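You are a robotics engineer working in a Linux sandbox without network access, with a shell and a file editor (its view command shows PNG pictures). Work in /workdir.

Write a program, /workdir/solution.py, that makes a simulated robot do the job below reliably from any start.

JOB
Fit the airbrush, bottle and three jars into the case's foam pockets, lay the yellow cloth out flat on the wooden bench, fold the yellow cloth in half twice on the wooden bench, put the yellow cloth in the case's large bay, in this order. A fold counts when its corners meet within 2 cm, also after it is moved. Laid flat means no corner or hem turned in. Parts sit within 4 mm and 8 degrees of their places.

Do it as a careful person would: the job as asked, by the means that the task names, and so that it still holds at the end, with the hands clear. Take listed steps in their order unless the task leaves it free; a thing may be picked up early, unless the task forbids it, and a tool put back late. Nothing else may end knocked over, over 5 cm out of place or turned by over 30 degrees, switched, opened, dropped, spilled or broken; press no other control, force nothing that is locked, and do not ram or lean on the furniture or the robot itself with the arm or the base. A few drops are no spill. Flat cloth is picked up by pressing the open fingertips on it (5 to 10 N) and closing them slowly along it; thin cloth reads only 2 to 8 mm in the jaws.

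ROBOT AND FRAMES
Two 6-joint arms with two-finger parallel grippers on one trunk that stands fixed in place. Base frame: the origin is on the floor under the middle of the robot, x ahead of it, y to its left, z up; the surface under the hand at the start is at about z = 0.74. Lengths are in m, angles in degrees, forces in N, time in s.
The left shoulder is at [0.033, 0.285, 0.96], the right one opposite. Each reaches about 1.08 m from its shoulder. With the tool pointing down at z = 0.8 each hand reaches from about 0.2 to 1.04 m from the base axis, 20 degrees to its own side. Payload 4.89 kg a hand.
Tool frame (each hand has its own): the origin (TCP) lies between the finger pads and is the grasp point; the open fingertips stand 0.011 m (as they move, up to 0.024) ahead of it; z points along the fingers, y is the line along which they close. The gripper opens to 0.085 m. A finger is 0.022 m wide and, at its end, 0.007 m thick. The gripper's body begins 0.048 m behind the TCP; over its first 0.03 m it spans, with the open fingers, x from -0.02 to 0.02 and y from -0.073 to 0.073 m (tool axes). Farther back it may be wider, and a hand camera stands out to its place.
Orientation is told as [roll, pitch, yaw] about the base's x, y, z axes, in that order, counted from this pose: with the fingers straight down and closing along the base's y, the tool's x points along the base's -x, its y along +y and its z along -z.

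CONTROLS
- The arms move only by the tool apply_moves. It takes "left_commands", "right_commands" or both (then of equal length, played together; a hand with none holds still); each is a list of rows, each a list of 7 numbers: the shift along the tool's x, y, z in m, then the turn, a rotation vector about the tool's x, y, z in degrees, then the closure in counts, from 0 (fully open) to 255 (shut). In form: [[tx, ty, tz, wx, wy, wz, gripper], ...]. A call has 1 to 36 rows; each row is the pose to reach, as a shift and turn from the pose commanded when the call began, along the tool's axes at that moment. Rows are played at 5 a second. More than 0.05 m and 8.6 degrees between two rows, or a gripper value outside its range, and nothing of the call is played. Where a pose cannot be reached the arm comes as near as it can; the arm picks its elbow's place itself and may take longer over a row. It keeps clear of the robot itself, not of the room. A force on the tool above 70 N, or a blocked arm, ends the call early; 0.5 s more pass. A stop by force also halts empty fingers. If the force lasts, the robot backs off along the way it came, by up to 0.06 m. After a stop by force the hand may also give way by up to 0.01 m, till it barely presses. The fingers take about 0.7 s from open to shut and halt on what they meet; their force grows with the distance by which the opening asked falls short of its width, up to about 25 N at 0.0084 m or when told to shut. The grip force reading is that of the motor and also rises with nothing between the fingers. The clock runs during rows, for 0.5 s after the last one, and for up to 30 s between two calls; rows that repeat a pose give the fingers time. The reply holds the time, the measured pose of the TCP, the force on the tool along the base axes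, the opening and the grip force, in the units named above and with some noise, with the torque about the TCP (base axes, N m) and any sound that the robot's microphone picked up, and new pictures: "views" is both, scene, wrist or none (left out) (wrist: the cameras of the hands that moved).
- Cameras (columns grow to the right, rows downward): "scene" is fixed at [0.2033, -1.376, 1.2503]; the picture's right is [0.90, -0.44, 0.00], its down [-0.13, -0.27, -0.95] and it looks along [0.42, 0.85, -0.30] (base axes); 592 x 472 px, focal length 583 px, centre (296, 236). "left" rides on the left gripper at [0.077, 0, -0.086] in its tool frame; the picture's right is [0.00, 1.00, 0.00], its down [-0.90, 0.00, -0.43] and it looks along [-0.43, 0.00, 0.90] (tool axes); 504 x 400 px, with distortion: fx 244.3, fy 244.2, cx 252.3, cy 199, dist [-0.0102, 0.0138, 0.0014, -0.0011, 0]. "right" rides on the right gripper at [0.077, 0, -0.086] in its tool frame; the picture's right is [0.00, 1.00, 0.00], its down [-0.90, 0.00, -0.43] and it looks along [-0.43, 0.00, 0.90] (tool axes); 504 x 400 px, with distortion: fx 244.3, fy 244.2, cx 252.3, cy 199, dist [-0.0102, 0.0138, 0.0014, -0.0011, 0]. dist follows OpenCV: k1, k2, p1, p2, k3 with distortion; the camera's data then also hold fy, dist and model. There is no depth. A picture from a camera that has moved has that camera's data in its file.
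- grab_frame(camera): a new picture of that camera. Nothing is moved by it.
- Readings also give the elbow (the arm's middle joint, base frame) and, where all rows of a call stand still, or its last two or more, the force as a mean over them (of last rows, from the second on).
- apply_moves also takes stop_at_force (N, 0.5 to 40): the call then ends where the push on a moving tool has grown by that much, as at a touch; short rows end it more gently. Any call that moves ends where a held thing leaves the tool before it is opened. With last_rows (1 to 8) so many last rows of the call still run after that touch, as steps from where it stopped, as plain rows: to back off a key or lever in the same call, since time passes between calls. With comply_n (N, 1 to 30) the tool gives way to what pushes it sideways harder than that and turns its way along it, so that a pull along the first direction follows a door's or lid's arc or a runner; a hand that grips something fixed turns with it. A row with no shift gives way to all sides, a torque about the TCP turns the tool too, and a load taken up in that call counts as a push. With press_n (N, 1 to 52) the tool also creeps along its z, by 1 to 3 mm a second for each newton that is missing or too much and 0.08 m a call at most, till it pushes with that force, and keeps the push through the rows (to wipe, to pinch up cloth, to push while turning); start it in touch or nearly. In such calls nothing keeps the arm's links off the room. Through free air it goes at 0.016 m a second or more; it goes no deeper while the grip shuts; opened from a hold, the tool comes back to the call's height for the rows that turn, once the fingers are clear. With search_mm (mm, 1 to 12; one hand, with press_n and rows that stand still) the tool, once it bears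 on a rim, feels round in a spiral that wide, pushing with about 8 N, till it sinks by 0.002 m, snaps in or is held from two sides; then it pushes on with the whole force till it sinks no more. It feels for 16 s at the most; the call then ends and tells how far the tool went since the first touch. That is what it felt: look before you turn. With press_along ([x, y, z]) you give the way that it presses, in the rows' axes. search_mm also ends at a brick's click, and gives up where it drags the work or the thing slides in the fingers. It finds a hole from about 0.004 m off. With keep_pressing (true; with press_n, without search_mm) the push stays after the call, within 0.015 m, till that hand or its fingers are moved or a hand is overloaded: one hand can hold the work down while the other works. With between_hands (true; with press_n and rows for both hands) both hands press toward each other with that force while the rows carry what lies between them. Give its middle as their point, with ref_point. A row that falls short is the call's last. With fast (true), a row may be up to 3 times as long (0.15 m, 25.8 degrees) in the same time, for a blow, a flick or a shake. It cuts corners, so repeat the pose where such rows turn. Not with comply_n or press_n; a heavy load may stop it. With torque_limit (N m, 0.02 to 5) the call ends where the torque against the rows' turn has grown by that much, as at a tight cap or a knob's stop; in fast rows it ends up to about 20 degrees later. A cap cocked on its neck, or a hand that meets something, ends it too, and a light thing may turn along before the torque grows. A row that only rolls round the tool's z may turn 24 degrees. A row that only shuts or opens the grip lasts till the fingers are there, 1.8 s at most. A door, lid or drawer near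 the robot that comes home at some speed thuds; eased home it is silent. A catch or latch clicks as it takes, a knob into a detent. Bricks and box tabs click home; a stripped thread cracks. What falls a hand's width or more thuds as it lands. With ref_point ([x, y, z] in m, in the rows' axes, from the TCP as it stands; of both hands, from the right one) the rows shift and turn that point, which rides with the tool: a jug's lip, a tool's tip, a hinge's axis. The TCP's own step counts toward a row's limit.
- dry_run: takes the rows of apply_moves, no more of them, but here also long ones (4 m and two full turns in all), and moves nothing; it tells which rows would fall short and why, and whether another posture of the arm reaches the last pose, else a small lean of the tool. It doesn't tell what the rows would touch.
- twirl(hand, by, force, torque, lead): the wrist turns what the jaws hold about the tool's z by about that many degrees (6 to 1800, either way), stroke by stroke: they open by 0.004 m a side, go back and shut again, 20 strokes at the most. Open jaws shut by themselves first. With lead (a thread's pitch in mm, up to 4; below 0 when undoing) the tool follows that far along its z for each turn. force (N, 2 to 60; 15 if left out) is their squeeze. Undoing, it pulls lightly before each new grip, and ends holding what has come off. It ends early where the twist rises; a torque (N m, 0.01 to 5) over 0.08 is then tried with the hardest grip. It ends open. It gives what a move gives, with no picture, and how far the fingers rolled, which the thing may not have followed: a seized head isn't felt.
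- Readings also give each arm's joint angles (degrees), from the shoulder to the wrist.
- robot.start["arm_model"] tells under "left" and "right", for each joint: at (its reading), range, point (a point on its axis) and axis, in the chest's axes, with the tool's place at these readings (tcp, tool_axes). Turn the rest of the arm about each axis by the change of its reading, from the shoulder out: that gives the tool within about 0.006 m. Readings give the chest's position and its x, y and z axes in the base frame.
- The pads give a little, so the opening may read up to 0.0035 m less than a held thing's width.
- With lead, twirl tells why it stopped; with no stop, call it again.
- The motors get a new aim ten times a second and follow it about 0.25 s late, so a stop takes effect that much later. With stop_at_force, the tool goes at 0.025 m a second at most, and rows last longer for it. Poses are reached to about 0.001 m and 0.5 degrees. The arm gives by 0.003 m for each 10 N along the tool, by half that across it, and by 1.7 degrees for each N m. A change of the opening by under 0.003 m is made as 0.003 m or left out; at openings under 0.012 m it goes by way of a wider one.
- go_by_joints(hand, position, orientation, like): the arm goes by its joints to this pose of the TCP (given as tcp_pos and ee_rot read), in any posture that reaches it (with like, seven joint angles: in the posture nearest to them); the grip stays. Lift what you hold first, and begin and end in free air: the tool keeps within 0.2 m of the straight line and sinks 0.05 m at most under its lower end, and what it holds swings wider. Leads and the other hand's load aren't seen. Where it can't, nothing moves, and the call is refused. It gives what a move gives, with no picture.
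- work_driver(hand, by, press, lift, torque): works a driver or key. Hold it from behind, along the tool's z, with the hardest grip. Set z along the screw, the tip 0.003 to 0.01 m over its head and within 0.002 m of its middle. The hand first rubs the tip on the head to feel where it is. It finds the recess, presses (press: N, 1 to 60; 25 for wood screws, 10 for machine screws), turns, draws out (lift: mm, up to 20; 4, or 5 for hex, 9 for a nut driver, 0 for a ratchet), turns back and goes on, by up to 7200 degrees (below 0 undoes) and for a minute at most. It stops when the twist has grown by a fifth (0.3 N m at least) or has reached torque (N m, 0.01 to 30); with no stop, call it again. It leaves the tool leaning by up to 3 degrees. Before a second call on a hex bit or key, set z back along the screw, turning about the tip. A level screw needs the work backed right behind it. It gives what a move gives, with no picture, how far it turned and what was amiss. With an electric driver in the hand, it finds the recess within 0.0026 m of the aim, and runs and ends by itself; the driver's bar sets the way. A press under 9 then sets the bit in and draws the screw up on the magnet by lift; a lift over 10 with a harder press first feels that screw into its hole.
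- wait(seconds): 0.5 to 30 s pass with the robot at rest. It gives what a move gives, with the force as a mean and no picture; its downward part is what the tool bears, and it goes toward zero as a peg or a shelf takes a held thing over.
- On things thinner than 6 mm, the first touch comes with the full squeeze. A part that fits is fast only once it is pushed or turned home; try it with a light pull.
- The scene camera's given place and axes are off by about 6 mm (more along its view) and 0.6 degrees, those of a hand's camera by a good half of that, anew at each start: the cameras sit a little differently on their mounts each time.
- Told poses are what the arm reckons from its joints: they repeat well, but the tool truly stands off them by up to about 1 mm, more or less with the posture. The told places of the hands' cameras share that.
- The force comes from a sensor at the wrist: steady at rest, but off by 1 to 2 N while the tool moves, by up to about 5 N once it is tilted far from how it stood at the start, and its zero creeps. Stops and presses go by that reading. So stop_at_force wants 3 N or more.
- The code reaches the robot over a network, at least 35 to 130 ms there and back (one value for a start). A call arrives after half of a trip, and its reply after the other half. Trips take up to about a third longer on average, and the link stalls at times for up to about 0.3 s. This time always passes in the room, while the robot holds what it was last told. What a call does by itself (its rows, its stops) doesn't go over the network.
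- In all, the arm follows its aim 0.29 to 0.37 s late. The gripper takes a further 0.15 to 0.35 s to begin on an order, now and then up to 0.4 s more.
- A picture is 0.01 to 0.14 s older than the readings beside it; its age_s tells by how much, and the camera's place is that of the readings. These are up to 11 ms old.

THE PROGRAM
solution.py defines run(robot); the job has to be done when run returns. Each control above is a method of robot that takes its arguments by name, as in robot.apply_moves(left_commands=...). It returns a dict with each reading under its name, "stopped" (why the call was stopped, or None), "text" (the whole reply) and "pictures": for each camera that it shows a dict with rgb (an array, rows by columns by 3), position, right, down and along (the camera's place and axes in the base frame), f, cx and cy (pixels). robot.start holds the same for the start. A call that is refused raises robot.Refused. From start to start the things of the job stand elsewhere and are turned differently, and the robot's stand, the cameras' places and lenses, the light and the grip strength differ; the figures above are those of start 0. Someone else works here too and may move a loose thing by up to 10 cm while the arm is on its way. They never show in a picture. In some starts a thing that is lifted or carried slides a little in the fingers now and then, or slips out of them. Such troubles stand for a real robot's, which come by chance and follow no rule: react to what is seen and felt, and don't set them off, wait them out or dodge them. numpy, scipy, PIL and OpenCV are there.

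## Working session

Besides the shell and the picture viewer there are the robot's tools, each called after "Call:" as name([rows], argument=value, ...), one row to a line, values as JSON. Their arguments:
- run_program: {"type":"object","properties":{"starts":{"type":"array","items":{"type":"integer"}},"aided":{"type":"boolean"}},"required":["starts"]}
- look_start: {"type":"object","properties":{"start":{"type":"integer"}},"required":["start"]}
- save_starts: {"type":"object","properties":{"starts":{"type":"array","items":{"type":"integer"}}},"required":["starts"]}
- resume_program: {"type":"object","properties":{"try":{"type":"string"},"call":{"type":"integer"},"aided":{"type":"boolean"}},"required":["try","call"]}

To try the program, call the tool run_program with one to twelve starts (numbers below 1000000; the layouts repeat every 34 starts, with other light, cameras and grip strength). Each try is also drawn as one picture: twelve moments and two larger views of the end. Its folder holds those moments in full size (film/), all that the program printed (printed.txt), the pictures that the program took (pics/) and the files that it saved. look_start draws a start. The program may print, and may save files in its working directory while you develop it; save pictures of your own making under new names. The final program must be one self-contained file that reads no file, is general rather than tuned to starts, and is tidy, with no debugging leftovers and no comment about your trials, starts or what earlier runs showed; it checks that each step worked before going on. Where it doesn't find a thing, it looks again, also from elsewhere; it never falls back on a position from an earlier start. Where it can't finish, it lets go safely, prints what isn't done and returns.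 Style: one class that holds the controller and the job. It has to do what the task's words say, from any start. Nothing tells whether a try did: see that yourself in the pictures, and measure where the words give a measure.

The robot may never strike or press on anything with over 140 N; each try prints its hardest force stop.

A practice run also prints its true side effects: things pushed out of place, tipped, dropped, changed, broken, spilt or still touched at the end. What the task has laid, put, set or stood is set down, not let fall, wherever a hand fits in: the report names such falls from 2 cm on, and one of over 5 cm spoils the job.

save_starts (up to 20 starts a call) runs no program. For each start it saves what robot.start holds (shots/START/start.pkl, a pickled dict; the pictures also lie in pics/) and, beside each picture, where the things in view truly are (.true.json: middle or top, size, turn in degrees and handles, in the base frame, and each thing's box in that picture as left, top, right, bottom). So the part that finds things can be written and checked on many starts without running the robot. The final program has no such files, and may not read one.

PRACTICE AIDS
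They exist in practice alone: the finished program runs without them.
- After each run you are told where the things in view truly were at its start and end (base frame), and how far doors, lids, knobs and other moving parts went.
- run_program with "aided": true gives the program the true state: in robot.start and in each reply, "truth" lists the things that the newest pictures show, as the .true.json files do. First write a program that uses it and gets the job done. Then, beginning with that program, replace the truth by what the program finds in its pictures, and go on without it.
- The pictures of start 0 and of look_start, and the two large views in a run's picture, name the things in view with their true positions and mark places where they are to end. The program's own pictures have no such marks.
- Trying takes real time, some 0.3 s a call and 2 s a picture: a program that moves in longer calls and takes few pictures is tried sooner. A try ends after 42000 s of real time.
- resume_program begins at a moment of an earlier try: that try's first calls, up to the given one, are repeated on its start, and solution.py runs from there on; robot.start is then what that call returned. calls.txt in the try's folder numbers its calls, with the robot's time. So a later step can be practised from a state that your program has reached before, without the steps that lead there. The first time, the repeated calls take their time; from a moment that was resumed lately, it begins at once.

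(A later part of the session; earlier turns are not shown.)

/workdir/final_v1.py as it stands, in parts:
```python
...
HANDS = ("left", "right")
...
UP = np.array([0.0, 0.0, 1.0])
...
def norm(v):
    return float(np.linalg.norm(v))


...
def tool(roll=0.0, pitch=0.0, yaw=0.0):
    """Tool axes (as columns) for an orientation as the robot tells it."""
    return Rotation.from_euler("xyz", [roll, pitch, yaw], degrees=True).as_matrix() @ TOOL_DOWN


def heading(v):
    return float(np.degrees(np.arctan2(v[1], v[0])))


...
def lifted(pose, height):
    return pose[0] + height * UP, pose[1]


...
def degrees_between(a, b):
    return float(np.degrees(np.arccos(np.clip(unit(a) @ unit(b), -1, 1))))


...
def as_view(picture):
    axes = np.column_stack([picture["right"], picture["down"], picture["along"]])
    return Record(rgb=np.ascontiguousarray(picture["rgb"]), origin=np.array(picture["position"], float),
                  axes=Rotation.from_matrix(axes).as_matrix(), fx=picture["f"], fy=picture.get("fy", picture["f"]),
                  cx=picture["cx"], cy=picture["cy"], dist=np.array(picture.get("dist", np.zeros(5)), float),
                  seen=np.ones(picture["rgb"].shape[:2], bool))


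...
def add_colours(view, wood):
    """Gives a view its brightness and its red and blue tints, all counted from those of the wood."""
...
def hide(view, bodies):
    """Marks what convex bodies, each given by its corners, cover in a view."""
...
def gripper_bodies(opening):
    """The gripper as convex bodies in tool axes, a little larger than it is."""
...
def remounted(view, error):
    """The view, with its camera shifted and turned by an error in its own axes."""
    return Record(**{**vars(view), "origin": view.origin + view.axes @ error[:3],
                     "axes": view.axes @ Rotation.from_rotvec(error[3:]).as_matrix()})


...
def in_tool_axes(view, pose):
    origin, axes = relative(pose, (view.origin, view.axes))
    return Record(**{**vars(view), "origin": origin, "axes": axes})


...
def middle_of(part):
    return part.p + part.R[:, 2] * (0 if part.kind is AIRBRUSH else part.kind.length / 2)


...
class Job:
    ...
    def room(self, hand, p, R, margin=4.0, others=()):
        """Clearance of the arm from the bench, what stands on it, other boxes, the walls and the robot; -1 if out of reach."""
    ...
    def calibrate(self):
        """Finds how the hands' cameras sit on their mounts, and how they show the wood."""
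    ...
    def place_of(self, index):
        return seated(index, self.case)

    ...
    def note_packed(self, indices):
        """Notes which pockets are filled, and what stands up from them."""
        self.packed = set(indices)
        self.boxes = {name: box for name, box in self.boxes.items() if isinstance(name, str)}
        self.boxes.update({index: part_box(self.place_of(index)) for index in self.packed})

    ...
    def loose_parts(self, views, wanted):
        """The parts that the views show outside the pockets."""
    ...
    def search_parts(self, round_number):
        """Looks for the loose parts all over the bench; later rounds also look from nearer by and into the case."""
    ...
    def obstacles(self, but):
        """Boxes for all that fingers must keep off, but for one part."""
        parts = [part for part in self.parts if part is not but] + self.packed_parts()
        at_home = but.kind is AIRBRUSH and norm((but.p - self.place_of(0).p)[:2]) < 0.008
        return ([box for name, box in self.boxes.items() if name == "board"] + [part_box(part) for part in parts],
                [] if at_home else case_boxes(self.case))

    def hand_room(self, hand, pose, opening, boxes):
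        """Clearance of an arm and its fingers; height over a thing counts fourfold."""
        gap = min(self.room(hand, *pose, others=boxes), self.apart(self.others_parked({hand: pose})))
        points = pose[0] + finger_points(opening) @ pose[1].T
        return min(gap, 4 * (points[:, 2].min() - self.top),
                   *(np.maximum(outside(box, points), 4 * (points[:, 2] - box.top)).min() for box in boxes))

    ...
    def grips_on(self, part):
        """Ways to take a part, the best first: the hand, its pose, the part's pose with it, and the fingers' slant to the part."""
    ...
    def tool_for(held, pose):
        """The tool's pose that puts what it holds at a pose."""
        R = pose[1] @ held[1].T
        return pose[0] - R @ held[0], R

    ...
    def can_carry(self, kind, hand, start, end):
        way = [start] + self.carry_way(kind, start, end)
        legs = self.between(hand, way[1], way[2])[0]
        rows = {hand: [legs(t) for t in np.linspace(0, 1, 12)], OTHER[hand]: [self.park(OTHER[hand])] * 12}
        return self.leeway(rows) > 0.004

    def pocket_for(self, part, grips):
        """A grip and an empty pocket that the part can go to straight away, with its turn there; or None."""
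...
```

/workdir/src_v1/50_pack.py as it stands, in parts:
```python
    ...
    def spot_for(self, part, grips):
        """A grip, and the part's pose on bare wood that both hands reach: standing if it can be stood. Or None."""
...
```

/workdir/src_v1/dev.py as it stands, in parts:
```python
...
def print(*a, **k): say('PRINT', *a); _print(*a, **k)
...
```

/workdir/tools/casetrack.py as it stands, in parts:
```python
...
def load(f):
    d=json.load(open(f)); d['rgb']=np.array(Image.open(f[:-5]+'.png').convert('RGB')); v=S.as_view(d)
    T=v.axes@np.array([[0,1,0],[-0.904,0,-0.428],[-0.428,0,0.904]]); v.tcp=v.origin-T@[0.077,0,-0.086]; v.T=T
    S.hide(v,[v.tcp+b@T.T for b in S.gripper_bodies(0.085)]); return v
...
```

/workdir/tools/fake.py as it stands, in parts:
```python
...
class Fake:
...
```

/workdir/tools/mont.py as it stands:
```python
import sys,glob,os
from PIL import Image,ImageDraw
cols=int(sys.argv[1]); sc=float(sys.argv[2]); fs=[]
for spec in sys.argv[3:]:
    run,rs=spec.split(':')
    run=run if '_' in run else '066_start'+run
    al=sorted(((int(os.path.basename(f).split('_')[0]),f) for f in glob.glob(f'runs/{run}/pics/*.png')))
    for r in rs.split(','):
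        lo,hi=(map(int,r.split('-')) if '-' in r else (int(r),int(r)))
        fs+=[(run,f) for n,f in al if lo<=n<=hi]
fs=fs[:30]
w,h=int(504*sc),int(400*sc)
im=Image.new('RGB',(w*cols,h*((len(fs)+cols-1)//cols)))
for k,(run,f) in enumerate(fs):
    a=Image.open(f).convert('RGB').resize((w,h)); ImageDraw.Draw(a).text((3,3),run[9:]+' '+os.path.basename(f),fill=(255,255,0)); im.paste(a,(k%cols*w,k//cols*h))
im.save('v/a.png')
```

```bash
cd /workdir; cat src/10_class.py; sed -n 1,98p src/20_arm.py; ls runs/066_start25/pics | grep png | sort -n | tr '\n' ' ' | sed 's/.png//g; s/_left/l/g; s/_right/r/g'; echo; ls runs/066_start179/pics | grep png | sort -n | tr '\n' ' '| sed 's/.png//g; s/_left/l/g; s/_right/r/g'
```

```text
class Job:
    """The robot's controller and the job that it does."""

    def __init__(self, robot):
        self.robot = robot
        self.setbacks = (Trouble, robot.Refused, ValueError, IndexError)
        self.reading = dict(robot.start)
        self.closure = {hand: 0 for hand in HANDS}
        self.mount = {camera: np.zeros(6) for camera in HANDS + ("scene",)}
        self.unladen = dict.fromkeys(HANDS, 0.0)
        self.wood = {}
        self.top = 0.74
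        self.bench = Record(near=-9.0, far=9.0, right=-9.0, left=9.0)
        self.boxes = {}
        self.heap = None
        self.case = None
        self.parts = []
        self.packed = set()
        self.held_width = 0.0
        self.homes = {}
        self.case_from = None
        self.cloth_at = None
        self.bitten = []
        self.layered = []
        self.holding = None
        self.led = np.zeros(3)
        self.tugs = 2
        self.lays_made = 0
        self.folded_back = False
        self.drawn = []
        self.share = 0.0
        self.missed = []
        self.arms = {}
        for hand in HANDS:
            self.measure_arm(hand)

    # ------------------------------------------------------------------ arm geometry

    def measure_arm(self, hand):
        model = self.robot.start["arm_model"][hand]
        chest = np.array(self.robot.start["chest position"])
        real = [0, 1, 3, 4, 5, 6]
        point = np.array(model["point"])[real] + chest
        axis = np.array(model["axis"])[real]
        tcp, axes = np.array(model["tcp"]) + chest, np.array(model["tool_axes"]).T
        across = unit(axis[1] * [1, 1, 0])
        ahead = np.cross(across, UP)
        in_plane = lambda v: np.hypot(v @ ahead, v[2])
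        arm = Record(base=point[0], side=float((point[4] - point[0]) @ across),
                     upper=in_plane(point[2] - point[1]), fore=in_plane(point[3] - point[2]),
                     wrist=abs((point[5] - point[4]) @ axis[4]), hand=float((tcp - point[4]) @ axes[:, 2]),
                     limits=np.array(model["range"])[real], zero=np.zeros(6),
                     sign=np.sign([axis[0][2], 1, 1, axis[3] @ across, axis[4] @ ahead, axis[5] @ axes[:, 2]]))
        self.arms[hand] = arm
        arm.zero = np.array(model["at"])[real] - self.posture(hand, tcp, axes, wrapped=False).joints

    def posture(self, hand, p, R, wrapped=True):
        """Elbow-up joint angles and link ends for a tool pose; None where it is out of reach."""
        arm = self.arms[hand]
        z = R[:, 2]
        centre = p - arm.hand * z
        span = norm((centre - arm.base)[:2])
        if span < abs(arm.side) + 0.08:
            return None
        swing = heading(centre - arm.base) - np.degrees(np.arcsin(arm.side / span))
        ahead, across = toward(swing), toward(swing + 90)
        link = unit(np.cross(z, across))
        wrist = centre - arm.wrist * link - arm.side * across
        out, rise = (wrist - arm.base) @ ahead, wrist[2] - arm.base[2]
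        cos_bend = (out ** 2 + rise ** 2 - arm.upper ** 2 - arm.fore ** 2) / (2 * arm.upper * arm.fore)
        if abs(cos_bend) > 1:
            return None
        bend = np.arccos(cos_bend)
        lift = np.arctan2(rise, out) + np.arctan2(arm.fore * np.sin(bend), arm.upper + arm.fore * cos_bend)
        elbow = arm.base + arm.upper * (np.cos(lift) * ahead + np.sin(lift) * UP)
        dip = angle_about(across, ahead, link) + np.degrees(lift - bend)
        joints = arm.zero + arm.sign * [swing, -np.degrees(lift), np.degrees(bend), dip,
                                        angle_about(link, np.cross(across, link), z),
                                        angle_about(z, link, -R[:, 0])]
        if wrapped:
            middle = arm.limits.mean(axis=1)
            joints = middle + wrap(joints - middle)
        return Record(joints=joints, elbow=elbow, wrist=wrist, knuckle=centre - arm.wrist * link, centre=centre,
                      across=across, link=link)

    def outline(self, hand, p, R, margin=4.0):
        """The arm at a pose as balls (x, y, z, radius), from the shoulder out; None where the pose is awkward."""
        arm, q = self.arms[hand], self.posture(hand, p, R)
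        if q is None or np.any(q.joints < arm.limits[:, 0] + margin) or np.any(q.joints > arm.limits[:, 1] - margin):
            return None
        if q.joints[2] < 2 + 3 * margin or abs(q.joints[4] - 90) > 72:
            return None
        side, z = arm.side * q.across, R[:, 2]
        links = [(arm.base + side, q.elbow + side, 0.06, 5), (q.elbow, q.wrist, 0.055, 7),
                 (q.wrist, q.knuckle, 0.05, 3), (q.knuckle - 0.015 * q.link, q.centre, 0.048, 3),
                 (q.centre - 0.015 * z, p - 0.09 * z, 0.047, 5)]
        balls = [np.c_[np.linspace(a, b, count), np.full(count, radius)] for a, b, radius, count in links]
        return np.vstack(balls + [np.c_[p + HAND_BALLS[:, :3] @ R.T, HAND_BALLS[:, 3]]])

    def room(self, hand, p, R, margin=4.0, others=()):
        """Clearance of the arm from the bench, what stands on it, other boxes, the walls and the robot; -1 if out of reach."""
        balls = self.outline(hand, p, R, margin)
        if balls is None:
            return -1.0
        x, y, z, radius = balls[8:-3].T
        gaps = [z - self.top, np.maximum(x - 0.17, z - 0.9), self.bench.left - y, self.bench.far - x]
        gaps += [np.hypot(np.maximum(outside(box, balls[8:-3]), 0), np.maximum(z - box.top, 0)) for box in [*self.boxes.values(), *others]]
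        upper_arm, wrist = balls[:4], balls[15:]
        return float(min(np.min(np.array(gaps) - radius), gap_between(upper_arm, wrist)))

    def apart(self, poses):
        """Clearance between the two arms; a hand that isn't named stays where it is."""
        balls = [self.outline(hand, *poses.get(hand, self.pose(hand)), margin=-2.0) for hand in HANDS]
        return -1.0 if balls[0] is None or balls[1] is None else gap_between(*balls)

    def within_arms(self, poses):
        """The poses, shifted toward the robot or away from it by as little as it takes to give the arms room."""
        tries = (moved(poses, [shift, 0, 0]) for shift in sorted(np.arange(-0.34, 0.14, 0.02), key=abs))
        return next((tried for tried in tries if min(self.room(hand, *tried[hand]) for hand in tried) > 0.005), poses)

    def leeway(self, rows):
        """The least clearance of any kind along planned rows; -1 where a wrist would have to unwind."""
        total = len(next(iter(rows.values())))
        least, rolls = 1.0, None
        for k in sorted({*range(0, total, 1 + total // 12), total - 1}):
            poses = {hand: rows[hand][k] for hand in rows}
            least = min(least, self.apart(poses), *(self.room(hand, *poses[hand], margin=2.0) for hand in poses))
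            if least <= -1:
                break
            before, rolls = rolls, np.array([self.posture(hand, *poses[hand]).joints[5] for hand in poses])
            if before is not None and np.abs(rolls - before).max() > 180:
                return -1.0
        return least

000l 000r 000_scene 003l 005r 009l 011r 013_scene 016l 018r 022l 024r 028l 030r 035l 039l 045l 053l 065l 069l 075r 083r 094r 097r 101l 104l 109l 117l 127r 130r 135l 138l 144l 149l 152r 155l 157r 160l 162r 167l 170l 176l 184l 195l 198l 204l 211l 222r 225r 230r 237r 247r 250r 254l 257l 263l 269l 280r 283r 289r 295r 306l 309l 315r 321r 332l 335l 340r 347r 357l 360l 366r 372r 383l 386l 391r 397r 408l 411l 416r 423r 433l 436l 442r 448r 458l 461l 467r 473r 483l 486l 492r 498r 508l 511l 517r 523r 533l 536l 542r 548r 558l 561l 567r 573r 583l 586l 591r 598r 608l 611l 616r 622r 633l 636l 641r 647r 658l 661l 666r 672r 
000l 000r 000_scene 003l 005r 009l 011r 013_scene 016l 018r 022l 024r 027l 030r 035l 039l 045l 058l 061r 064l 066r 070l 072r 076l 078r 082l 084r 087l 090r 093l 095r 099l 101r 104l 107r 110l 112r 116l 118r 123r 126r 132l 135l 141l 148l 158l 162l 166r 173r 183r 186r 191r 194r 200l 203l 208l 215l 225r 228r 233r 236r 241l 245l 250l 257l 266r 270r 274r 277r 283l 286l 291l 299l 309l 313l 318r 328l 330r 333l 335r 338l 340r 345l 348l 353r 360r 370l 373l 379r 385r 394r 398r 401l 403r 406l 408r 411l 413r 416l 418r 421l 424r 427l 429r 432l 434r 437l 439r 442l 444r 447l 449r 452l 454r 457l 459r 463l 465r 468l 470r 475r 478r 483r 486r 491r 494r 500r 503r 508r 511r 516r 519r 525r 528r 533r 536r 
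```

```bash
cd /workdir; rm -f v/a.png; python3 tools/mont.py 4 0.8 25:138-149,167-184,254-321; sed -n 1,60p tools/dry2.py | head -70
```

```text
"""Plans the whole cloth job on a kinematic stand-in with made-up cloth shapes."""
exec(open('/workdir/tools/lib.py').read()); from fake import Fake; import time,traceback
def poly_shape(C):
    C=np.array(C)*[1,1,0]; rim=along_lines(np.stack([C,np.roll(C,-1,0)],1),.0016)[0]
    g=np.stack(np.mgrid[0:1.3:SHAPE_STEP,-.7:.7:SHAPE_STEP,0:1],-1)[:,:,0]; m=np.zeros(g.shape[:2],np.uint8)
    cv2.fillPoly(m,[np.int32((C[:,:2]+[0,.7])/SHAPE_STEP)[:,::-1]],1); m=m>0
    return Record(rim=rim,sure=np.ones(len(rim),bool),inner=g[m],middle=g[m].mean(0),area=m.sum()*SHAPE_STEP**2,shade=lambda p:0*p[...,0])
def rect_at(mid,yaw,l,w): return mid+np.array([(1,1,0),(-1,1,0),(-1,-1,0),(1,-1,0)])*[l/2,w/2,0]@turn(UP,yaw).T
TUBE=[0]
hanging_tip=lambda v,r:Record(length=.41-.13*TUBE[0],grip=np.array([-.07,-.01,.388-.13*TUBE[0]]),along=toward(85),miss=0)
ROT=float(os.environ.get('ROT',0)); AGAIN=int(os.environ.get('AGAIN',0))
yellow=lambda v:np.ones(5000,bool)
class Dry(Job):
    def __init__(s,n):
        super().__init__(Fake(n)); T=things(n); get=lambda k:[o for o in T if o['name']==k][0]; b=get('wooden bench')['top']
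        s.bench=Record(near=b[0]-.395,far=b[0]+.395,left=b[1]+.595,right=b[1]-.595); o=get('airbrush case')
        s.case=at_height(o['centre'],.74),turn(UP,o['yaw']); s.boxes['case']=box_at(o['centre'],o['yaw'],CASE_SIZE,.7715)
        o=get('airbrush board'); s.boxes['board']=box_at(o['centre'],o['yaw'],BOARD_SIZE,.748); s.boxes['shirt']=box_at([b[0]+.11,b[1]+.387],0,[.25,.26],.792,.1)
        s.homes={k:x.middle for k,x in s.boxes.items()}; s.note_packed(range(5)); s.cloth_at=at_height(get('yellow cloth')['centre'],.74)
        s.C=s.cloth_at+.08*RING; TUBE[0]=int(os.environ.get('TUBE',0)); s.out=[]; s.n=0; s.bad=[]; s.state=0
    def survey(s): pass
    def check_case(s,*a): return True
    def draw_flat(s,sh):
        ok=super().draw_flat(sh); s.out.append(f'draw{int(ok)}')
        if ok: s.C=rect_at(s.cloth_at,heading(s.drawn[-1].way),.333,.333); s.out.append(f'free {1000*s.free(np.array(poly_shape(s.C).rim)).min():.0f}')
        return ok
    def tug(s,side,*a):
        m=s.cloth_at; ok=super().tug(side,*a); s.out.append(f"tug{int(ok)}"+f"/{1000*norm(s.cloth_at-m):.0f}"*ok)
        if ok: s.C=rect_at(s.cloth_at,heading(s.pose('left')[0]-s.pose('right')[0]),.333,.333); s.out.append(f'free {1000*s.free(np.array(poly_shape(s.C).rim)).min():.0f}')
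        return ok
    def scoop(s,*a):
        super().scoop(*a)
        if a[2].held[1]<.01: s.out.append('peel'+list(a[0])[0][0]+'%.0f'%heading(a[1]))
        return True
    def pat(s,*a): n=s.reading['clock']; super().pat(*a); s.out.append('pat' if s.reading['clock']>n else 'NOPAT')
    def fold_again(s,sh,sp):
        b=bounds(sh); r=super().fold_again(sh,sp); s.out.append('turn %s'%(r and round(heading(-r[1]))))
        if r: s.C=rect_at(b.middle-.0835*r[1],heading(r[1]),.168,.168)
        return r
    def stow(s,sh,sp):
        b=bounds(sh); p=s.plan_stow(b,sp,True); fin=bool(p); p=p or s.plan_stow(b,sp,False)
        s.out.append('stow'+'!!'*(not fin)+str(p and (list(p.stands)[0][0],round(wrap(heading(p.out)-heading(p.way))),round(wrap(heading(p.out)-heading(s.case[1][:,0]))))).replace(' ',''))
        if p: s.C=rect_at(list(p.ends.values())[0][0]-.02*p.out-.037*p.side,heading(p.out),.168,.168)
        return super().stow(sh,sp)
    def plan_draw(s,apex,out,side,pulls):
        d=super().plan_draw(apex,out,side,pulls)
        if len(pulls)>1:
            s.out.append('apex '+(str(list(d[0])[0][0])+'%.0f/%.0f'%(1000*d[1]@out,1000*d[1]@side) if d else 'NONE'))
            if d: s.C=s.C+d[1]
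        return d
    def corner_is_true(s,c,a,b,n):
        p=s.plan_feel(c,a,b); super().corner_is_true(c,a,b,n)
        if not p: s.out.append('NOFEEL%d'%n)
        return True
    def look(s,c): return Record(origin=np.zeros(3),axes=np.eye(3),seen=True)
    def see_cloth(s,*a,**k):
        hand,(pose,)=s.over(s.cloth_at,s.top+(a[0] if a else .41),(-.01,)); s.come({hand:pose},FULL_OPENING); return poly_shape(s.C)
    def push(s,name,*a,**k): m=s.boxes[name].middle; super().push(name,*a,**k); s.out.append('P%s%.0f'%(name[0],1000*norm(s.boxes[name].middle-m)))
    def drag(s,lay):
        super().drag(lay); f=sys._getframe(1).f_code.co_name; o=toward(lay.out); a=toward(lay.out+90); back=lay.end-lay.depth*o
```

View /workdir/v/a.png

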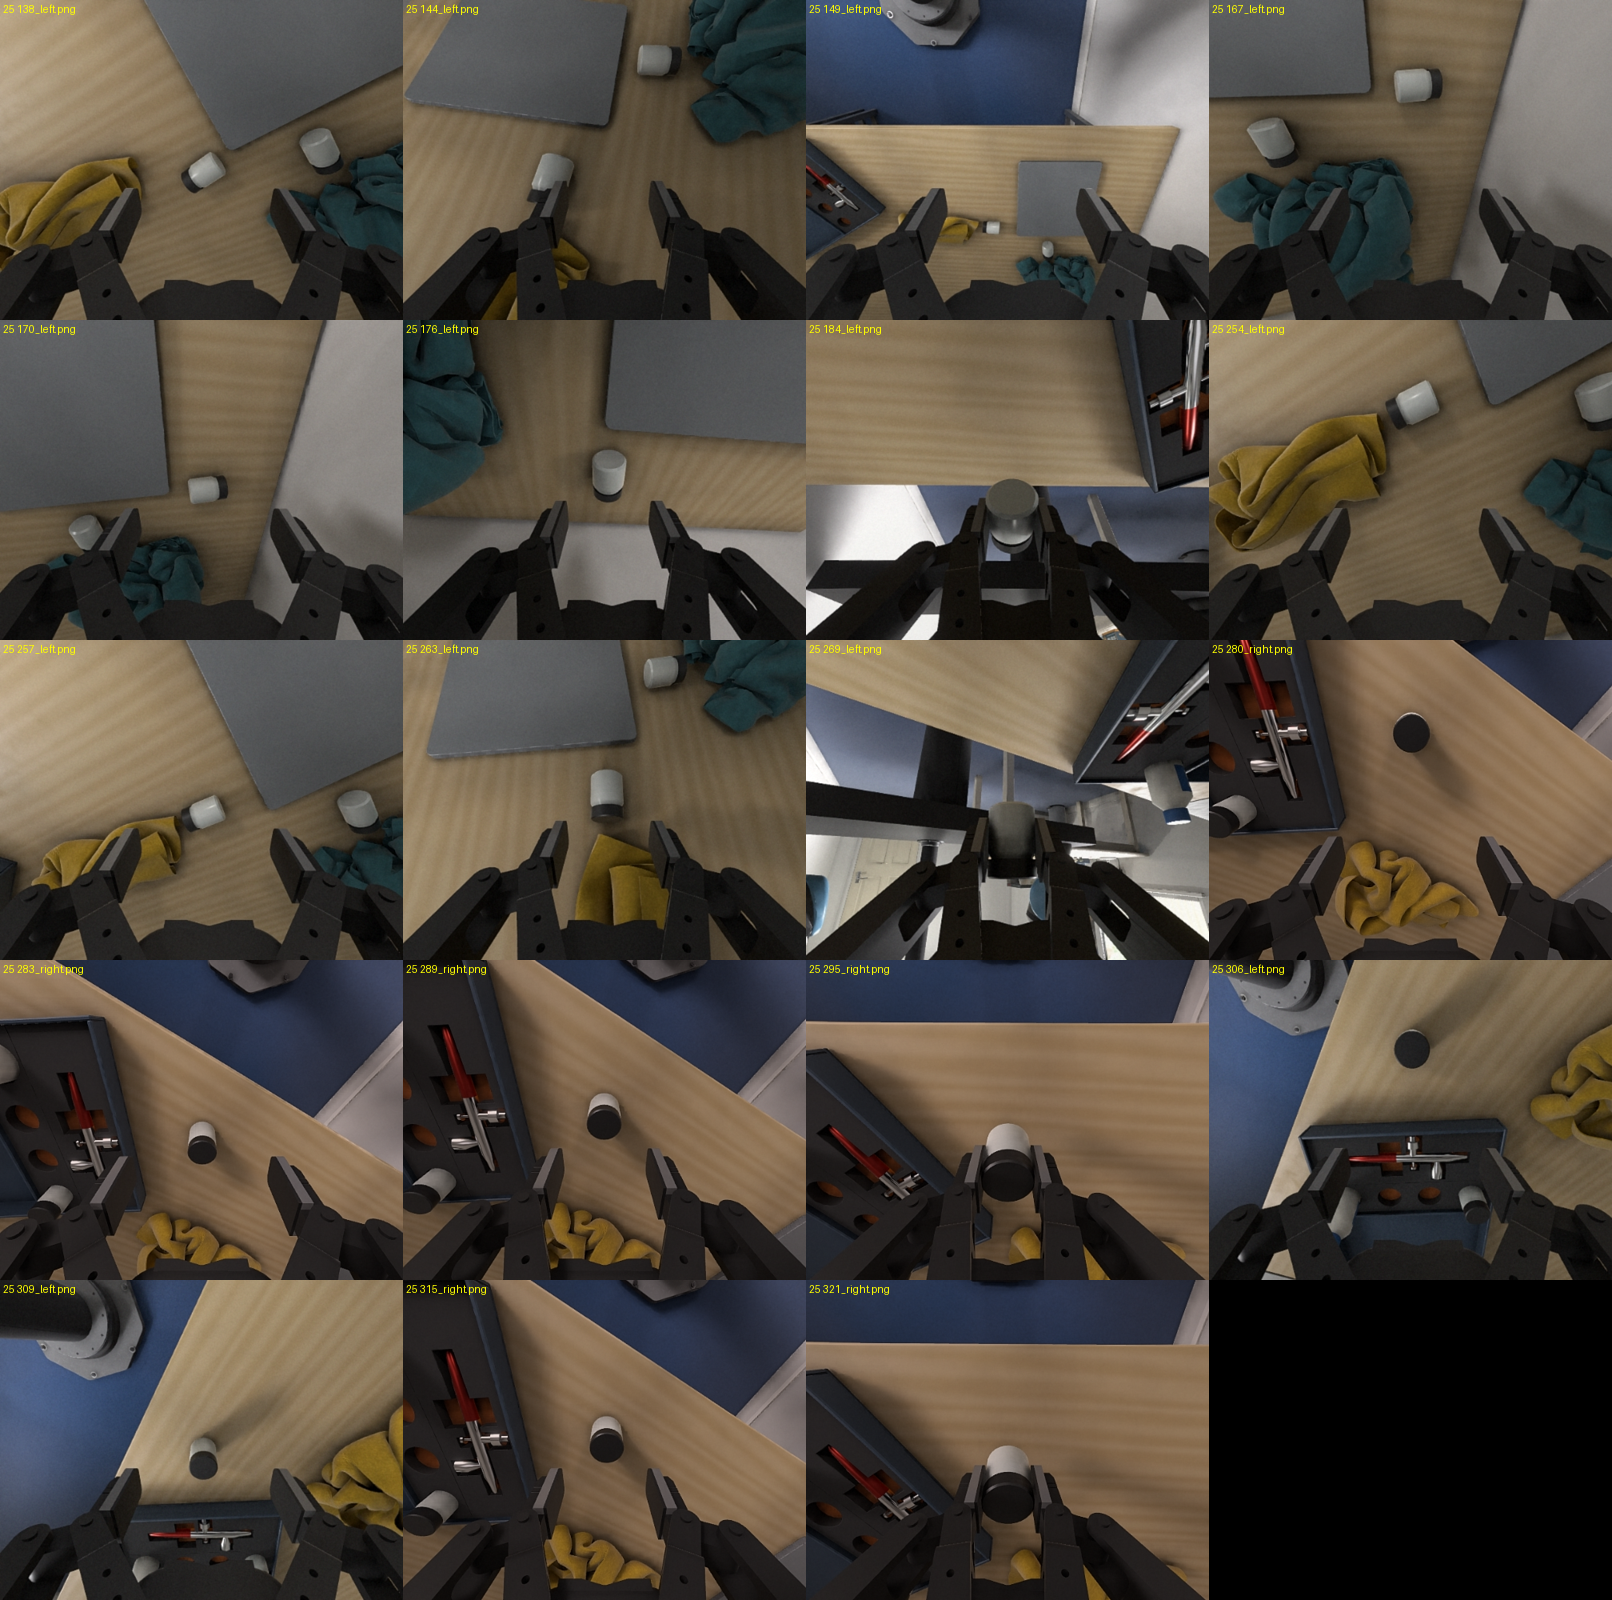

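```bash
cd /workdir; cat tools/fake.py | head -50; cat > tools/replay.py <<'E'
import sys,glob,os,json,importlib.util,numpy as np,pickle
from PIL import Image
sys.path.insert(0,'tools')
exec(open(os.environ.get('SRC','final_v1.py')).read())
from fake import Fake
def pic(f):
    d=json.load(open(f)); d['rgb']=np.array(Image.open(f[:-5]+'.png').convert('RGB')); return d
class Rep(Job):
    def __init__(s,run,shot):
        fk=Fake(shot); s.run_dir=f'runs/{run}/pics/'
        fk.start=dict(fk.start); fk.start['pictures']={c:pic(s.run_dir+f'000_{c}.json') for c in ('left','right','scene')}
        super().__init__(fk)
        s.files={int(os.path.basename(f).split('_')[0]):f for f in glob.glob(s.run_dir+'*.json') if not os.path.basename(f).startswith('000')}
        s.queue=sorted(s.files)
    def view(s,n):
        f=s.files[n]; cam=f[:-5].split('_')[-1]; raw=as_view(pic(f)); v=remounted(raw,s.mount[cam])
        if cam!='scene':
            told=in_tool_axes(as_view(s.robot.start['pictures'][cam]),s.start_pose[cam]); T=raw.axes@told.axes.T; p=raw.origin-T@told.origin
            hide(v,[p+b@T.T for b in gripper_bodies(s.wide)])
        return add_colours(v,s.wood[cam]) if cam in s.wood else v
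    wide=0.085
    def look(s,cam): return s.view(s.queue.pop(0))
    def begin(s):
        s.start_pose={h:(np.array(s.robot.start[h+'_tcp_pos']),tool(*s.robot.start[h+'_ee_rot'])) for h in HANDS}
        s.calibrate(); s.search_parts(0)
def show(ps): 
    for p in ps: print('   ',p.kind.name,np.round(middle_of(p),3),'score %.2f'%p.score,'tilt %.0f'%degrees_between(p.R[:,2],UP),'steady',getattr(p,'steady',None))
E
cat > /tmp/r25.py <<'E'
exec(open('tools/replay.py').read())
j=Rep('066_start25',25); j.begin(); show(j.parts); print(j.case[0],heading(j.case[1][:,0]), vars(j.bench).keys())
j.note_packed([0,1,4]); 
for ns,pt in (((280,283),[.53,.05,.76]),((306,309),[.53,.05,.76])):
    vs=[j.view(n) for n in ns]; pt=np.array(pt)
    found=j.loose_parts(vs,lambda p: norm((p-pt)[:2])<0.13); show(found); j.parts=found
    g=j.grips_on(found[0]); print(len(g),[(x.hand,x.slant,round(x.gap,3)) for x in g[:6]]); r=j.pocket_for(found[0],g); print(r and r[1:])
    for idx in (2,3):
        pl=j.place_of(idx); part=found[0]
        for gr in g[:3]:
            end=j.tool_for(gr.held,(pl.p,pl.R)); print(idx,gr.hand,round(j.hand_room(gr.hand,end,gr.width+.012,j.obstacles(part)[0]),4),round(j.room(gr.hand,*lifted(end,.12),margin=6.),3),j.can_carry(part.kind,gr.hand,gr.pose,end))
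E
timeout 200 python3 /tmp/r25.py
```

```text
"""Runs solution.py against a kinematic stand-in (no physics) to catch slips in the code."""
import pickle,json,sys,os,numpy as np
from scipy.spatial.transform import Rotation as Ro
class Fake:
    class Refused(Exception): pass
    def __init__(s,n,pics=None):
        s.start=pickle.load(open(f'/workdir/shots/{n}/start.pkl','rb')); s.start['truth']=json.load(open(f'/workdir/shots/{n}/pics/000_scene.true.json'))['things']
        s.r={k:v for k,v in s.start.items() if k not in('pictures','arm_model')}; s.r['text']=''; s.r['stopped']=None
    def apply_moves(s,left_commands=None,right_commands=None,fast=False,**k):
        D=np.diag([-1.,1,-1])
        for h,c in(('left',left_commands),('right',right_commands)):
            if c is None: continue
            a=np.array([[0]*7]+c); m=3 if fast else 1
            assert len(c)<=36 and np.linalg.norm(np.diff(a[:,:3],axis=0),axis=1).max()<=.05*m,('step',np.linalg.norm(np.diff(a[:,:3],axis=0),axis=1).max())
            rs=Ro.from_rotvec(a[:,3:6],degrees=True); t=np.degrees((rs[:-1].inv()*rs[1:]).magnitude()).max(); assert t<=8.6*m,('turn',t)
            R=Ro.from_euler('xyz',s.r[h+'_ee_rot'],degrees=True).as_matrix()@D
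            s.r[h+'_tcp_pos']=(s.r[h+'_tcp_pos']+R@a[-1,:3]).round(4).tolist()
            s.r[h+'_ee_rot']=Ro.from_matrix(R@rs[-1].as_matrix()@D).as_euler('xyz',degrees=True).round(1).tolist()
            s.r[h+'_gripper_width']=round(max(.0853*(1-a[-1,6]/255),.002),4); n=len(c)
        s.r['clock']+=n*.2+.6
        return dict(s.r)
    def wait(s,seconds): s.r['clock']+=seconds; return dict(s.r)
    def grab_frame(s,camera): return dict(pictures=s.start['pictures'],truth=s.start['truth'],text='',stopped=None)
    jar [0.772 0.345 0.756] score 0.93 tilt 90 steady True
    bottle [0.661 0.422 0.79 ] score 0.88 tilt 0 steady True
    airbrush [0.527 0.5   0.755] score 0.85 tilt 0 steady False
    jar [0.76  0.632 0.756] score 0.83 tilt 90 steady True
    jar [0.813 0.477 0.756] score 0.71 tilt 90 steady True
[ 0.65973057 -0.1770223   0.74      ] -147.13272507152237 dict_keys(['near', 'far', 'right', 'left', 'grid', 'bare'])
    jar [0.53  0.051 0.763] score 0.78 tilt 0 steady True
    airbrush [ 0.603 -0.069  0.772] score 0.75 tilt 0 steady True
90 [('right', 0, 0.057), ('left', 0, np.float64(0.064)), ('left', 0, np.float64(0.061)), ('right', 0, np.float64(0.056)), ('right', 0, np.float64(0.056)), ('left', 0, np.float64(0.072))]
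None
2 right -0.0048 0.121 True
2 left -0.0048 0.121 True
2 left -0.0048 0.121 True
3 right -0.0076 0.146 True
3 left -0.0076 0.146 True
3 left -0.0076 0.146 True
    jar [0.528 0.048 0.763] score 0.73 tilt 0 steady True
    airbrush [ 0.592 -0.071  0.772] score 0.71 tilt 0 steady True
90 [('right', 0, np.float64(0.056)), ('left', 0, np.float64(0.063)), ('left', 0, np.float64(0.059)), ('right', 0, np.float64(0.055)), ('right', 0, np.float64(0.055)), ('left', 0, np.float64(0.071))]
None
2 right -0.0019 0.121 True
2 left -0.0019 0.121 True
2 left -0.0019 0.121 True
3 right -0.0021 0.146 True
3 left -0.0021 0.146 True
3 left -0.0021 0.146 True
```

```bash
cd /workdir; cat > /tmp/r179.py <<'E'
exec(open('tools/replay.py').read())
j=Rep('066_start179',9); j.begin(); show(j.parts); print(j.case[0],heading(j.case[1][:,0]))
j.note_packed([1,2,3,4]); pt=np.array([.521,-.089,.751])
for ns in ((475,478),(483,486),(491,494),(533,536)):
    vs=[j.view(n) for n in ns]
    found=j.loose_parts(vs,lambda p: norm((p-pt)[:2])<0.13); print(ns); show(found); j.parts=found
    for part in found[:1]:
        g=j.grips_on(part); print(len(g),[(x.hand,x.slant,round(x.gap,3)) for x in g[:6]]); r=j.pocket_for(part,g); print(r and r[1:]); r=j.spot_for(part,g); print(r and r[1])
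        print(np.round((part.p-j.case[0])@j.case[1],3), heading(part.R[:,0])-heading(j.case[1][:,0]))
E
timeout 200 python3 /tmp/r179.py; rm -f v/a.png; python3 tools/mont.py 3 1 179:45-58,475-486
```

```text
Traceback (most recent call last):
  File "/tmp/r179.py", line 2, in <module>
    j=Rep('066_start179',9); j.begin(); show(j.parts); print(j.case[0],heading(j.case[1][:,0]))
                             ~~~~~~~^^
  File "<string>", line 25, in begin
  File "<string>", line 1377, in search_parts
Trouble: the case isn't to be seen
```

View /workdir/v/a.png

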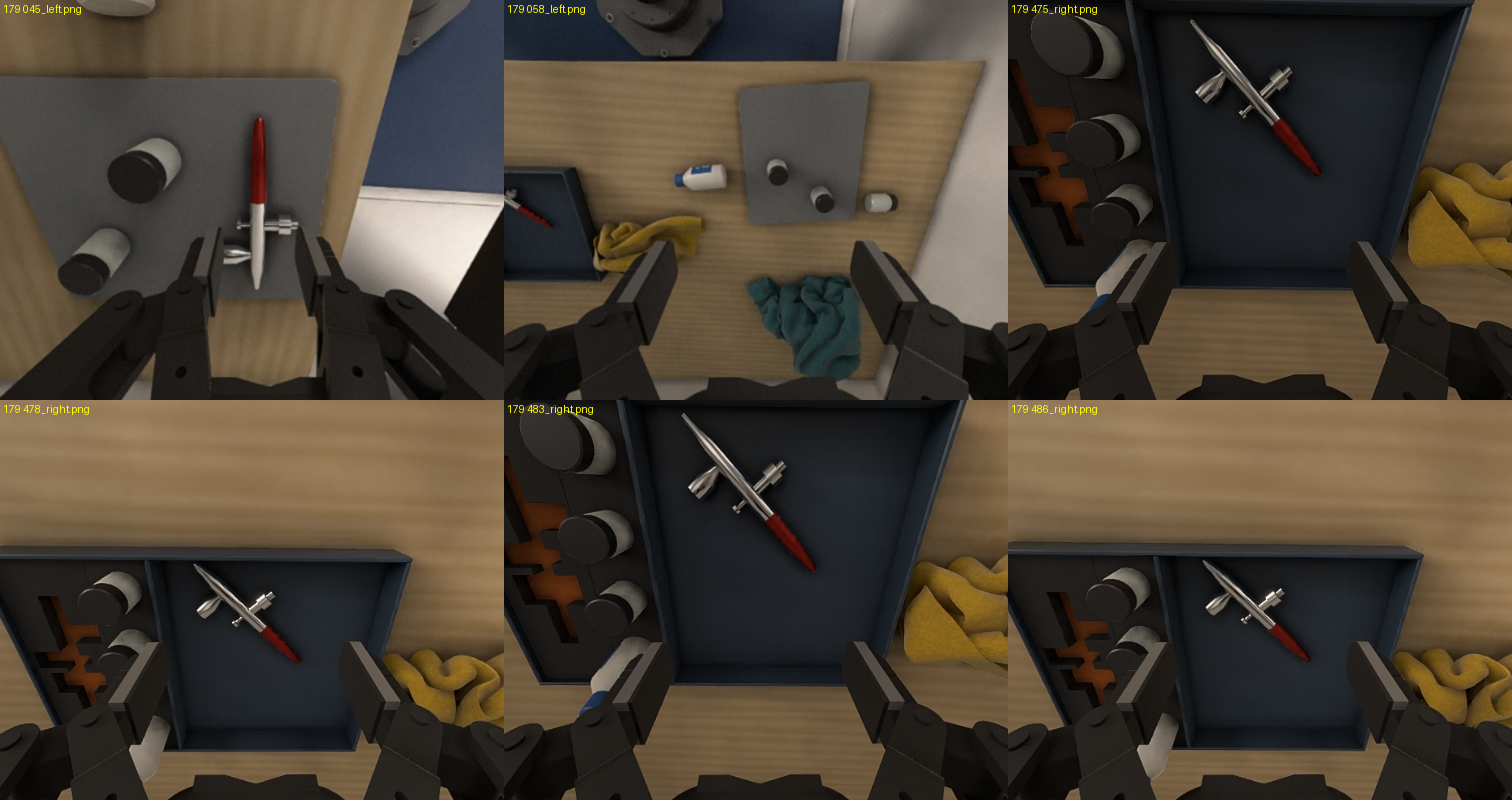

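Call:
save_starts(starts=[179,189])

```text
shots/179: start.pkl, pics/000_scene.true.json, pics/000_right.true.json, pics/000_left.true.json
shots/189: start.pkl, pics/000_scene.true.json, pics/000_right.true.json, pics/000_left.true.json
```

```bash
cd /workdir; sed -i "s/'066_start179',9/'066_start179',179/" /tmp/r179.py; timeout 200 python3 /tmp/r179.py
```

```text
    airbrush [0.382 0.431 0.755] score 0.89 tilt 0 steady True
    jar [0.508 0.469 0.771] score 0.89 tilt 0 steady True
    jar [0.458 0.389 0.771] score 0.87 tilt 0 steady True
    bottle [0.473 0.259 0.76 ] score 0.75 tilt 90 steady True
[ 0.57370038 -0.13764369  0.74      ] -0.7496809602643005
(475, 478)
    airbrush [ 0.524 -0.09   0.744] score 0.79 tilt 178 steady False
0 []
None
None
[-0.051  0.047  0.004] 43.5607412356708
(483, 486)
    airbrush [ 0.521 -0.089  0.749] score 0.81 tilt 178 steady False
0 []
None
None
[-0.053  0.048  0.009] 42.47709305279986
(491, 494)
    airbrush [ 0.524 -0.091  0.744] score 0.78 tilt 178 steady False
0 []
None
None
[-0.051  0.046  0.004] 43.3628268222131
(533, 536)
    airbrush [ 0.523 -0.09   0.746] score 0.80 tilt 178 steady False
0 []
None
None
[-0.051  0.047  0.006] 43.73546733458373
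```

```bash
cd /workdir; rm -f v/a.png; python3 tools/mont.py 4 0.8 24:1400-1465,1496-1502 189:1470-1503,1895-1918,2420-2444; sed -n 9,134p src/09_shape.py
```

```text
def cloth_shape(views, z, around, reach=0.33):
    """The cloth's outline on a level, near a place; None where the views don't show it.

    The rim's points are in order; those that border on what is hidden aren't sure."""
    grid = np.stack(np.mgrid[-reach:reach:SHAPE_STEP, -reach:reach:SHAPE_STEP, 0:1], axis=-1)[:, :, 0] + at_height(around, 0)
    level = from_above(views, yellowness, z, grid)
    found = patches(np.nan_to_num(level) > 0.5, 0.001 / SHAPE_STEP ** 2)
    if not found:
        return None
    mask = ndimage.binary_fill_holes(found[0])
    column, row = max(cv2.findContours(mask.astype(np.uint8), cv2.RETR_EXTERNAL, cv2.CHAIN_APPROX_NONE)[0], key=len)[:, 0].T
    hidden = grown(np.pad(np.isnan(level), 1, constant_values=True), 3)[1:-1, 1:-1]
    rim = ndimage.gaussian_filter1d(grid[row, column], 0.8, axis=0, mode="wrap")
    return Record(rim=rim, sure=~hidden[row, column], inner=grid[mask], middle=grid[mask].mean(axis=0), area=mask.sum() * SHAPE_STEP ** 2,
                  shade=lambda points: np.log(from_above(views, lambda view: view.light, z, points)))


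def tips(shape):
    """The outline's pointed places: each with its direction, its angle, and how straight its two sides are."""
    rim, count = shape.rim, len(shape.rim)
    near, far = (int(length / SHAPE_STEP / 1.1) for length in (0.008, 0.04))
    before, after = np.roll(rim, far, axis=0) - rim, np.roll(rim, -far, axis=0) - rim
    bulge = np.cross(before, after)[:, 2] * np.sign(np.cross(rim - shape.middle, before)[:, 2].sum())
    angle = np.degrees(np.arctan2(bulge, (before * after).sum(axis=1))) % 360 + 1e-6 * np.arange(count)
    found = []
    for k in np.flatnonzero((angle < 135) & (angle == ndimage.minimum_filter1d(angle, 2 * far + 1, mode="wrap")) & shape.sure):
        sides = [rim[(k + way * np.arange(near, far + near)) % count] for way in (-1, 1)]
        ways = [unit(side[-4:].mean(axis=0) - side[:4].mean(axis=0)) for side in sides]
        crooked = max(np.abs(np.cross(side - side.mean(axis=0), way)[:, 2]).max() for side, way in zip(sides, ways))
        crossing = meet([side.mean(axis=0) for side in sides], ways)[0]
        blunt = float(np.linalg.norm(rim - crossing, axis=1).min())
        found.append(Record(p=crossing if blunt < 0.008 else rim[k], out=-unit(ways[0] + ways[1]), angle=degrees_between(*ways),
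                            flaw=blunt + 2 * crooked))
    return found


def bounds(shape):
    """The rectangle that the outline follows best: its middle, axes and size, and how far the outline strays from it."""
    points = shape.rim[shape.sure]
    middle, size, yaw = cv2.minAreaRect((1000 * shape.rim[:, :2]).astype(np.float32))
    box = lambda x: box_at(x[:2], x[2], x[3:], 0)
    x = optimize.least_squares(lambda x: outside(box(x), points), [*np.divide(middle, 1000), yaw, *np.divide(size, 1000)],
                               loss="soft_l1", f_scale=0.001, x_scale=[1, 1, 300, 1, 1]).x
    axes, strays = turn(UP, x[2]), outside(box(x), points)
    corners = at_height(x, 0) + np.array([(1, 1, 0), (-1, 1, 0), (-1, -1, 0), (1, -1, 0)]) * [x[3], x[4], 0] / 2 @ axes.T
    return Record(middle=at_height(x, 0), axes=axes, size=x[3:] + SHAPE_STEP, corners=corners, excess=float(strays.max()), lack=float(-strays.min()),
                  blunt=np.linalg.norm(points - corners[:, None], axis=2).min(axis=1))


def nearest_side(box, way):
    """The direction from a rectangle's middle to the side that lies most that way, and how far off that side is."""
    k = int(np.argmax(np.abs(way @ box.axes[:, :2])))
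    return box.axes[:, k] * np.sign(way @ box.axes[:, k]), box.size[k] / 2


def corner_of(shape, a, b):
    """The outline's corner toward two directions that are square to each other: as far out in each as the outline gets near it."""
    near = shape.rim[np.linalg.norm(shape.rim - shape.rim[np.argmax(shape.rim @ (a + b))], axis=1) < 0.02]
    return a * (near @ a).max() + b * (near @ b).max()


def hanging_tip(views, rise):
    """The lowest corner of hanging cloth, from views all round in axes whose z points down; None where they don't show it.

    Gives its length, the place to take it so far above its tip, and the level direction in which it lies there."""
    masks = [(patches(yellow(view) & view.seen, 1500) or [None])[0] for view in views]
    if any(mask is None for mask in masks):
        return None
    sights = [rays(view, np.argwhere(mask)[:, ::-1]) for view, mask in zip(views, masks)]
    origins = np.array([view.origin for view in views])
    lowest = np.array([unit(d[d[:, 2] > d[:, 2].max() - 0.005].mean(axis=0)) for d in sights])
    misses = lambda p: np.linalg.norm(np.cross(p - origins, lowest), axis=1)
    groups = [list(group) for size in (2, 3, 4) for group in itertools.combinations(range(len(views)), size)]
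    tip = min((meet(origins[group], lowest[group])[0] for group in groups), key=lambda p: np.minimum(misses(p), 0.009).sum() + 0.1 * misses(p).sum())
    across, middles, widths = [], [], []
    for origin, d in zip(origins, sights):
        ahead = unit((tip - origin) * [1, 1, 0])
        points = origin + d * ((tip - origin) @ ahead / (d @ ahead))[:, None] - tip
        across.append(np.cross(UP, ahead))
        band = np.append(points[(np.abs(points[:, 2] + rise) < 0.002) & (np.abs(points @ across[-1]) < 0.06)] @ across[-1], 0)
        middles.append((band.max() + band.min()) / 2)
        widths.append(np.ptp(band))
    x, y, _ = np.transpose(across)
    _, even, odd = np.linalg.lstsq(np.c_[np.ones(len(x)), x * x - y * y, 2 * x * y], np.square(widths), rcond=None)[0]
    return Record(length=tip[2], grip=tip + np.linalg.lstsq(across, middles, rcond=None)[0] - rise * UP,
                  along=toward(heading([even, odd]) / 2), miss=float(np.sort(misses(tip))[-2]))


def roughness(tip):
    return tip.flaw + 2e-4 * abs(tip.angle - 90)


def sides(shape):
    """The outline's sides from corner to corner, each with how far it is from being one whole, flat hem."""
    found = []
    for a, b in itertools.combinations(tips(shape), 2):
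        length, line = norm(a.p - b.p), unit(b.p - a.p)
        if 0.25 < length < 0.36 and 55 < degrees_between(a.out, b.out) < 125:
            inward = np.cross(UP, line) * np.sign(np.cross(UP, line) @ (shape.middle - a.p))
            along, inside = ((shape.rim - a.p) @ np.transpose([line, inward])).T
            bow = np.abs(inside[(np.abs(along - length / 2) < length / 2 - 0.03) & (inside < 0.07)]).max(initial=0)
            band = a.p + np.moveaxis(np.mgrid[0.008:length - 0.008:0.003, 0.006:0.045:0.003], 0, -1) @ [line, inward]
            steps = np.abs(np.diff(ndimage.gaussian_filter(shape.shade(band), [2, 0.6]), axis=1))
            ruffle = np.nan_to_num(steps, nan=0.02).max(axis=1).mean()
            fault = (max(abs(length - 0.334) - 0.004, 0) + 0.3 * max(ruffle - 0.017, 0) + 0.3 * max(bow - 0.004, 0)
                     + sum(max(tip.flaw - 0.006, 0) + 4e-4 * max(abs(tip.angle - 90) - 4, 0) for tip in (a, b)))
            found.append(Record(ends=(a, b), middle=(a.p + b.p) / 2, inward=inward, length=length, fault=fault))
    return found


def crossings(shape, point, way):
    """Where a line through a point crosses the outline, ahead and behind."""
    near = shape.rim[np.abs((shape.rim - point) @ np.cross(UP, way)) < 0.012]
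    offsets = (near - point) @ way
    return point + np.outer([np.median(np.append(offsets[side * offsets > 0], 0)) for side in (1, -1)], way)


def neat(shape, folds, slack):
    """Whether the outline is that of the cloth lying flat, or folded so many times; slack widens what is let pass."""
    box = bounds(shape)
    off = np.sort(box.size) / (CLOTH_SIDE * np.array([(1, 1), (0.5, 1), (0.5, 0.5)][folds]) + 0.004) - 1
    if folds:
        return bool(off.max() < 0.042 * slack and off.min() > -0.058 * slack and max(box.excess, box.lack) < 0.014 * slack)
    return bool(off.max() < 0.035 * slack and off.min() > -0.028 * slack and max(box.excess, box.lack) < 0.008 * slack and box.blunt.max() < 0.011 * slack)
```

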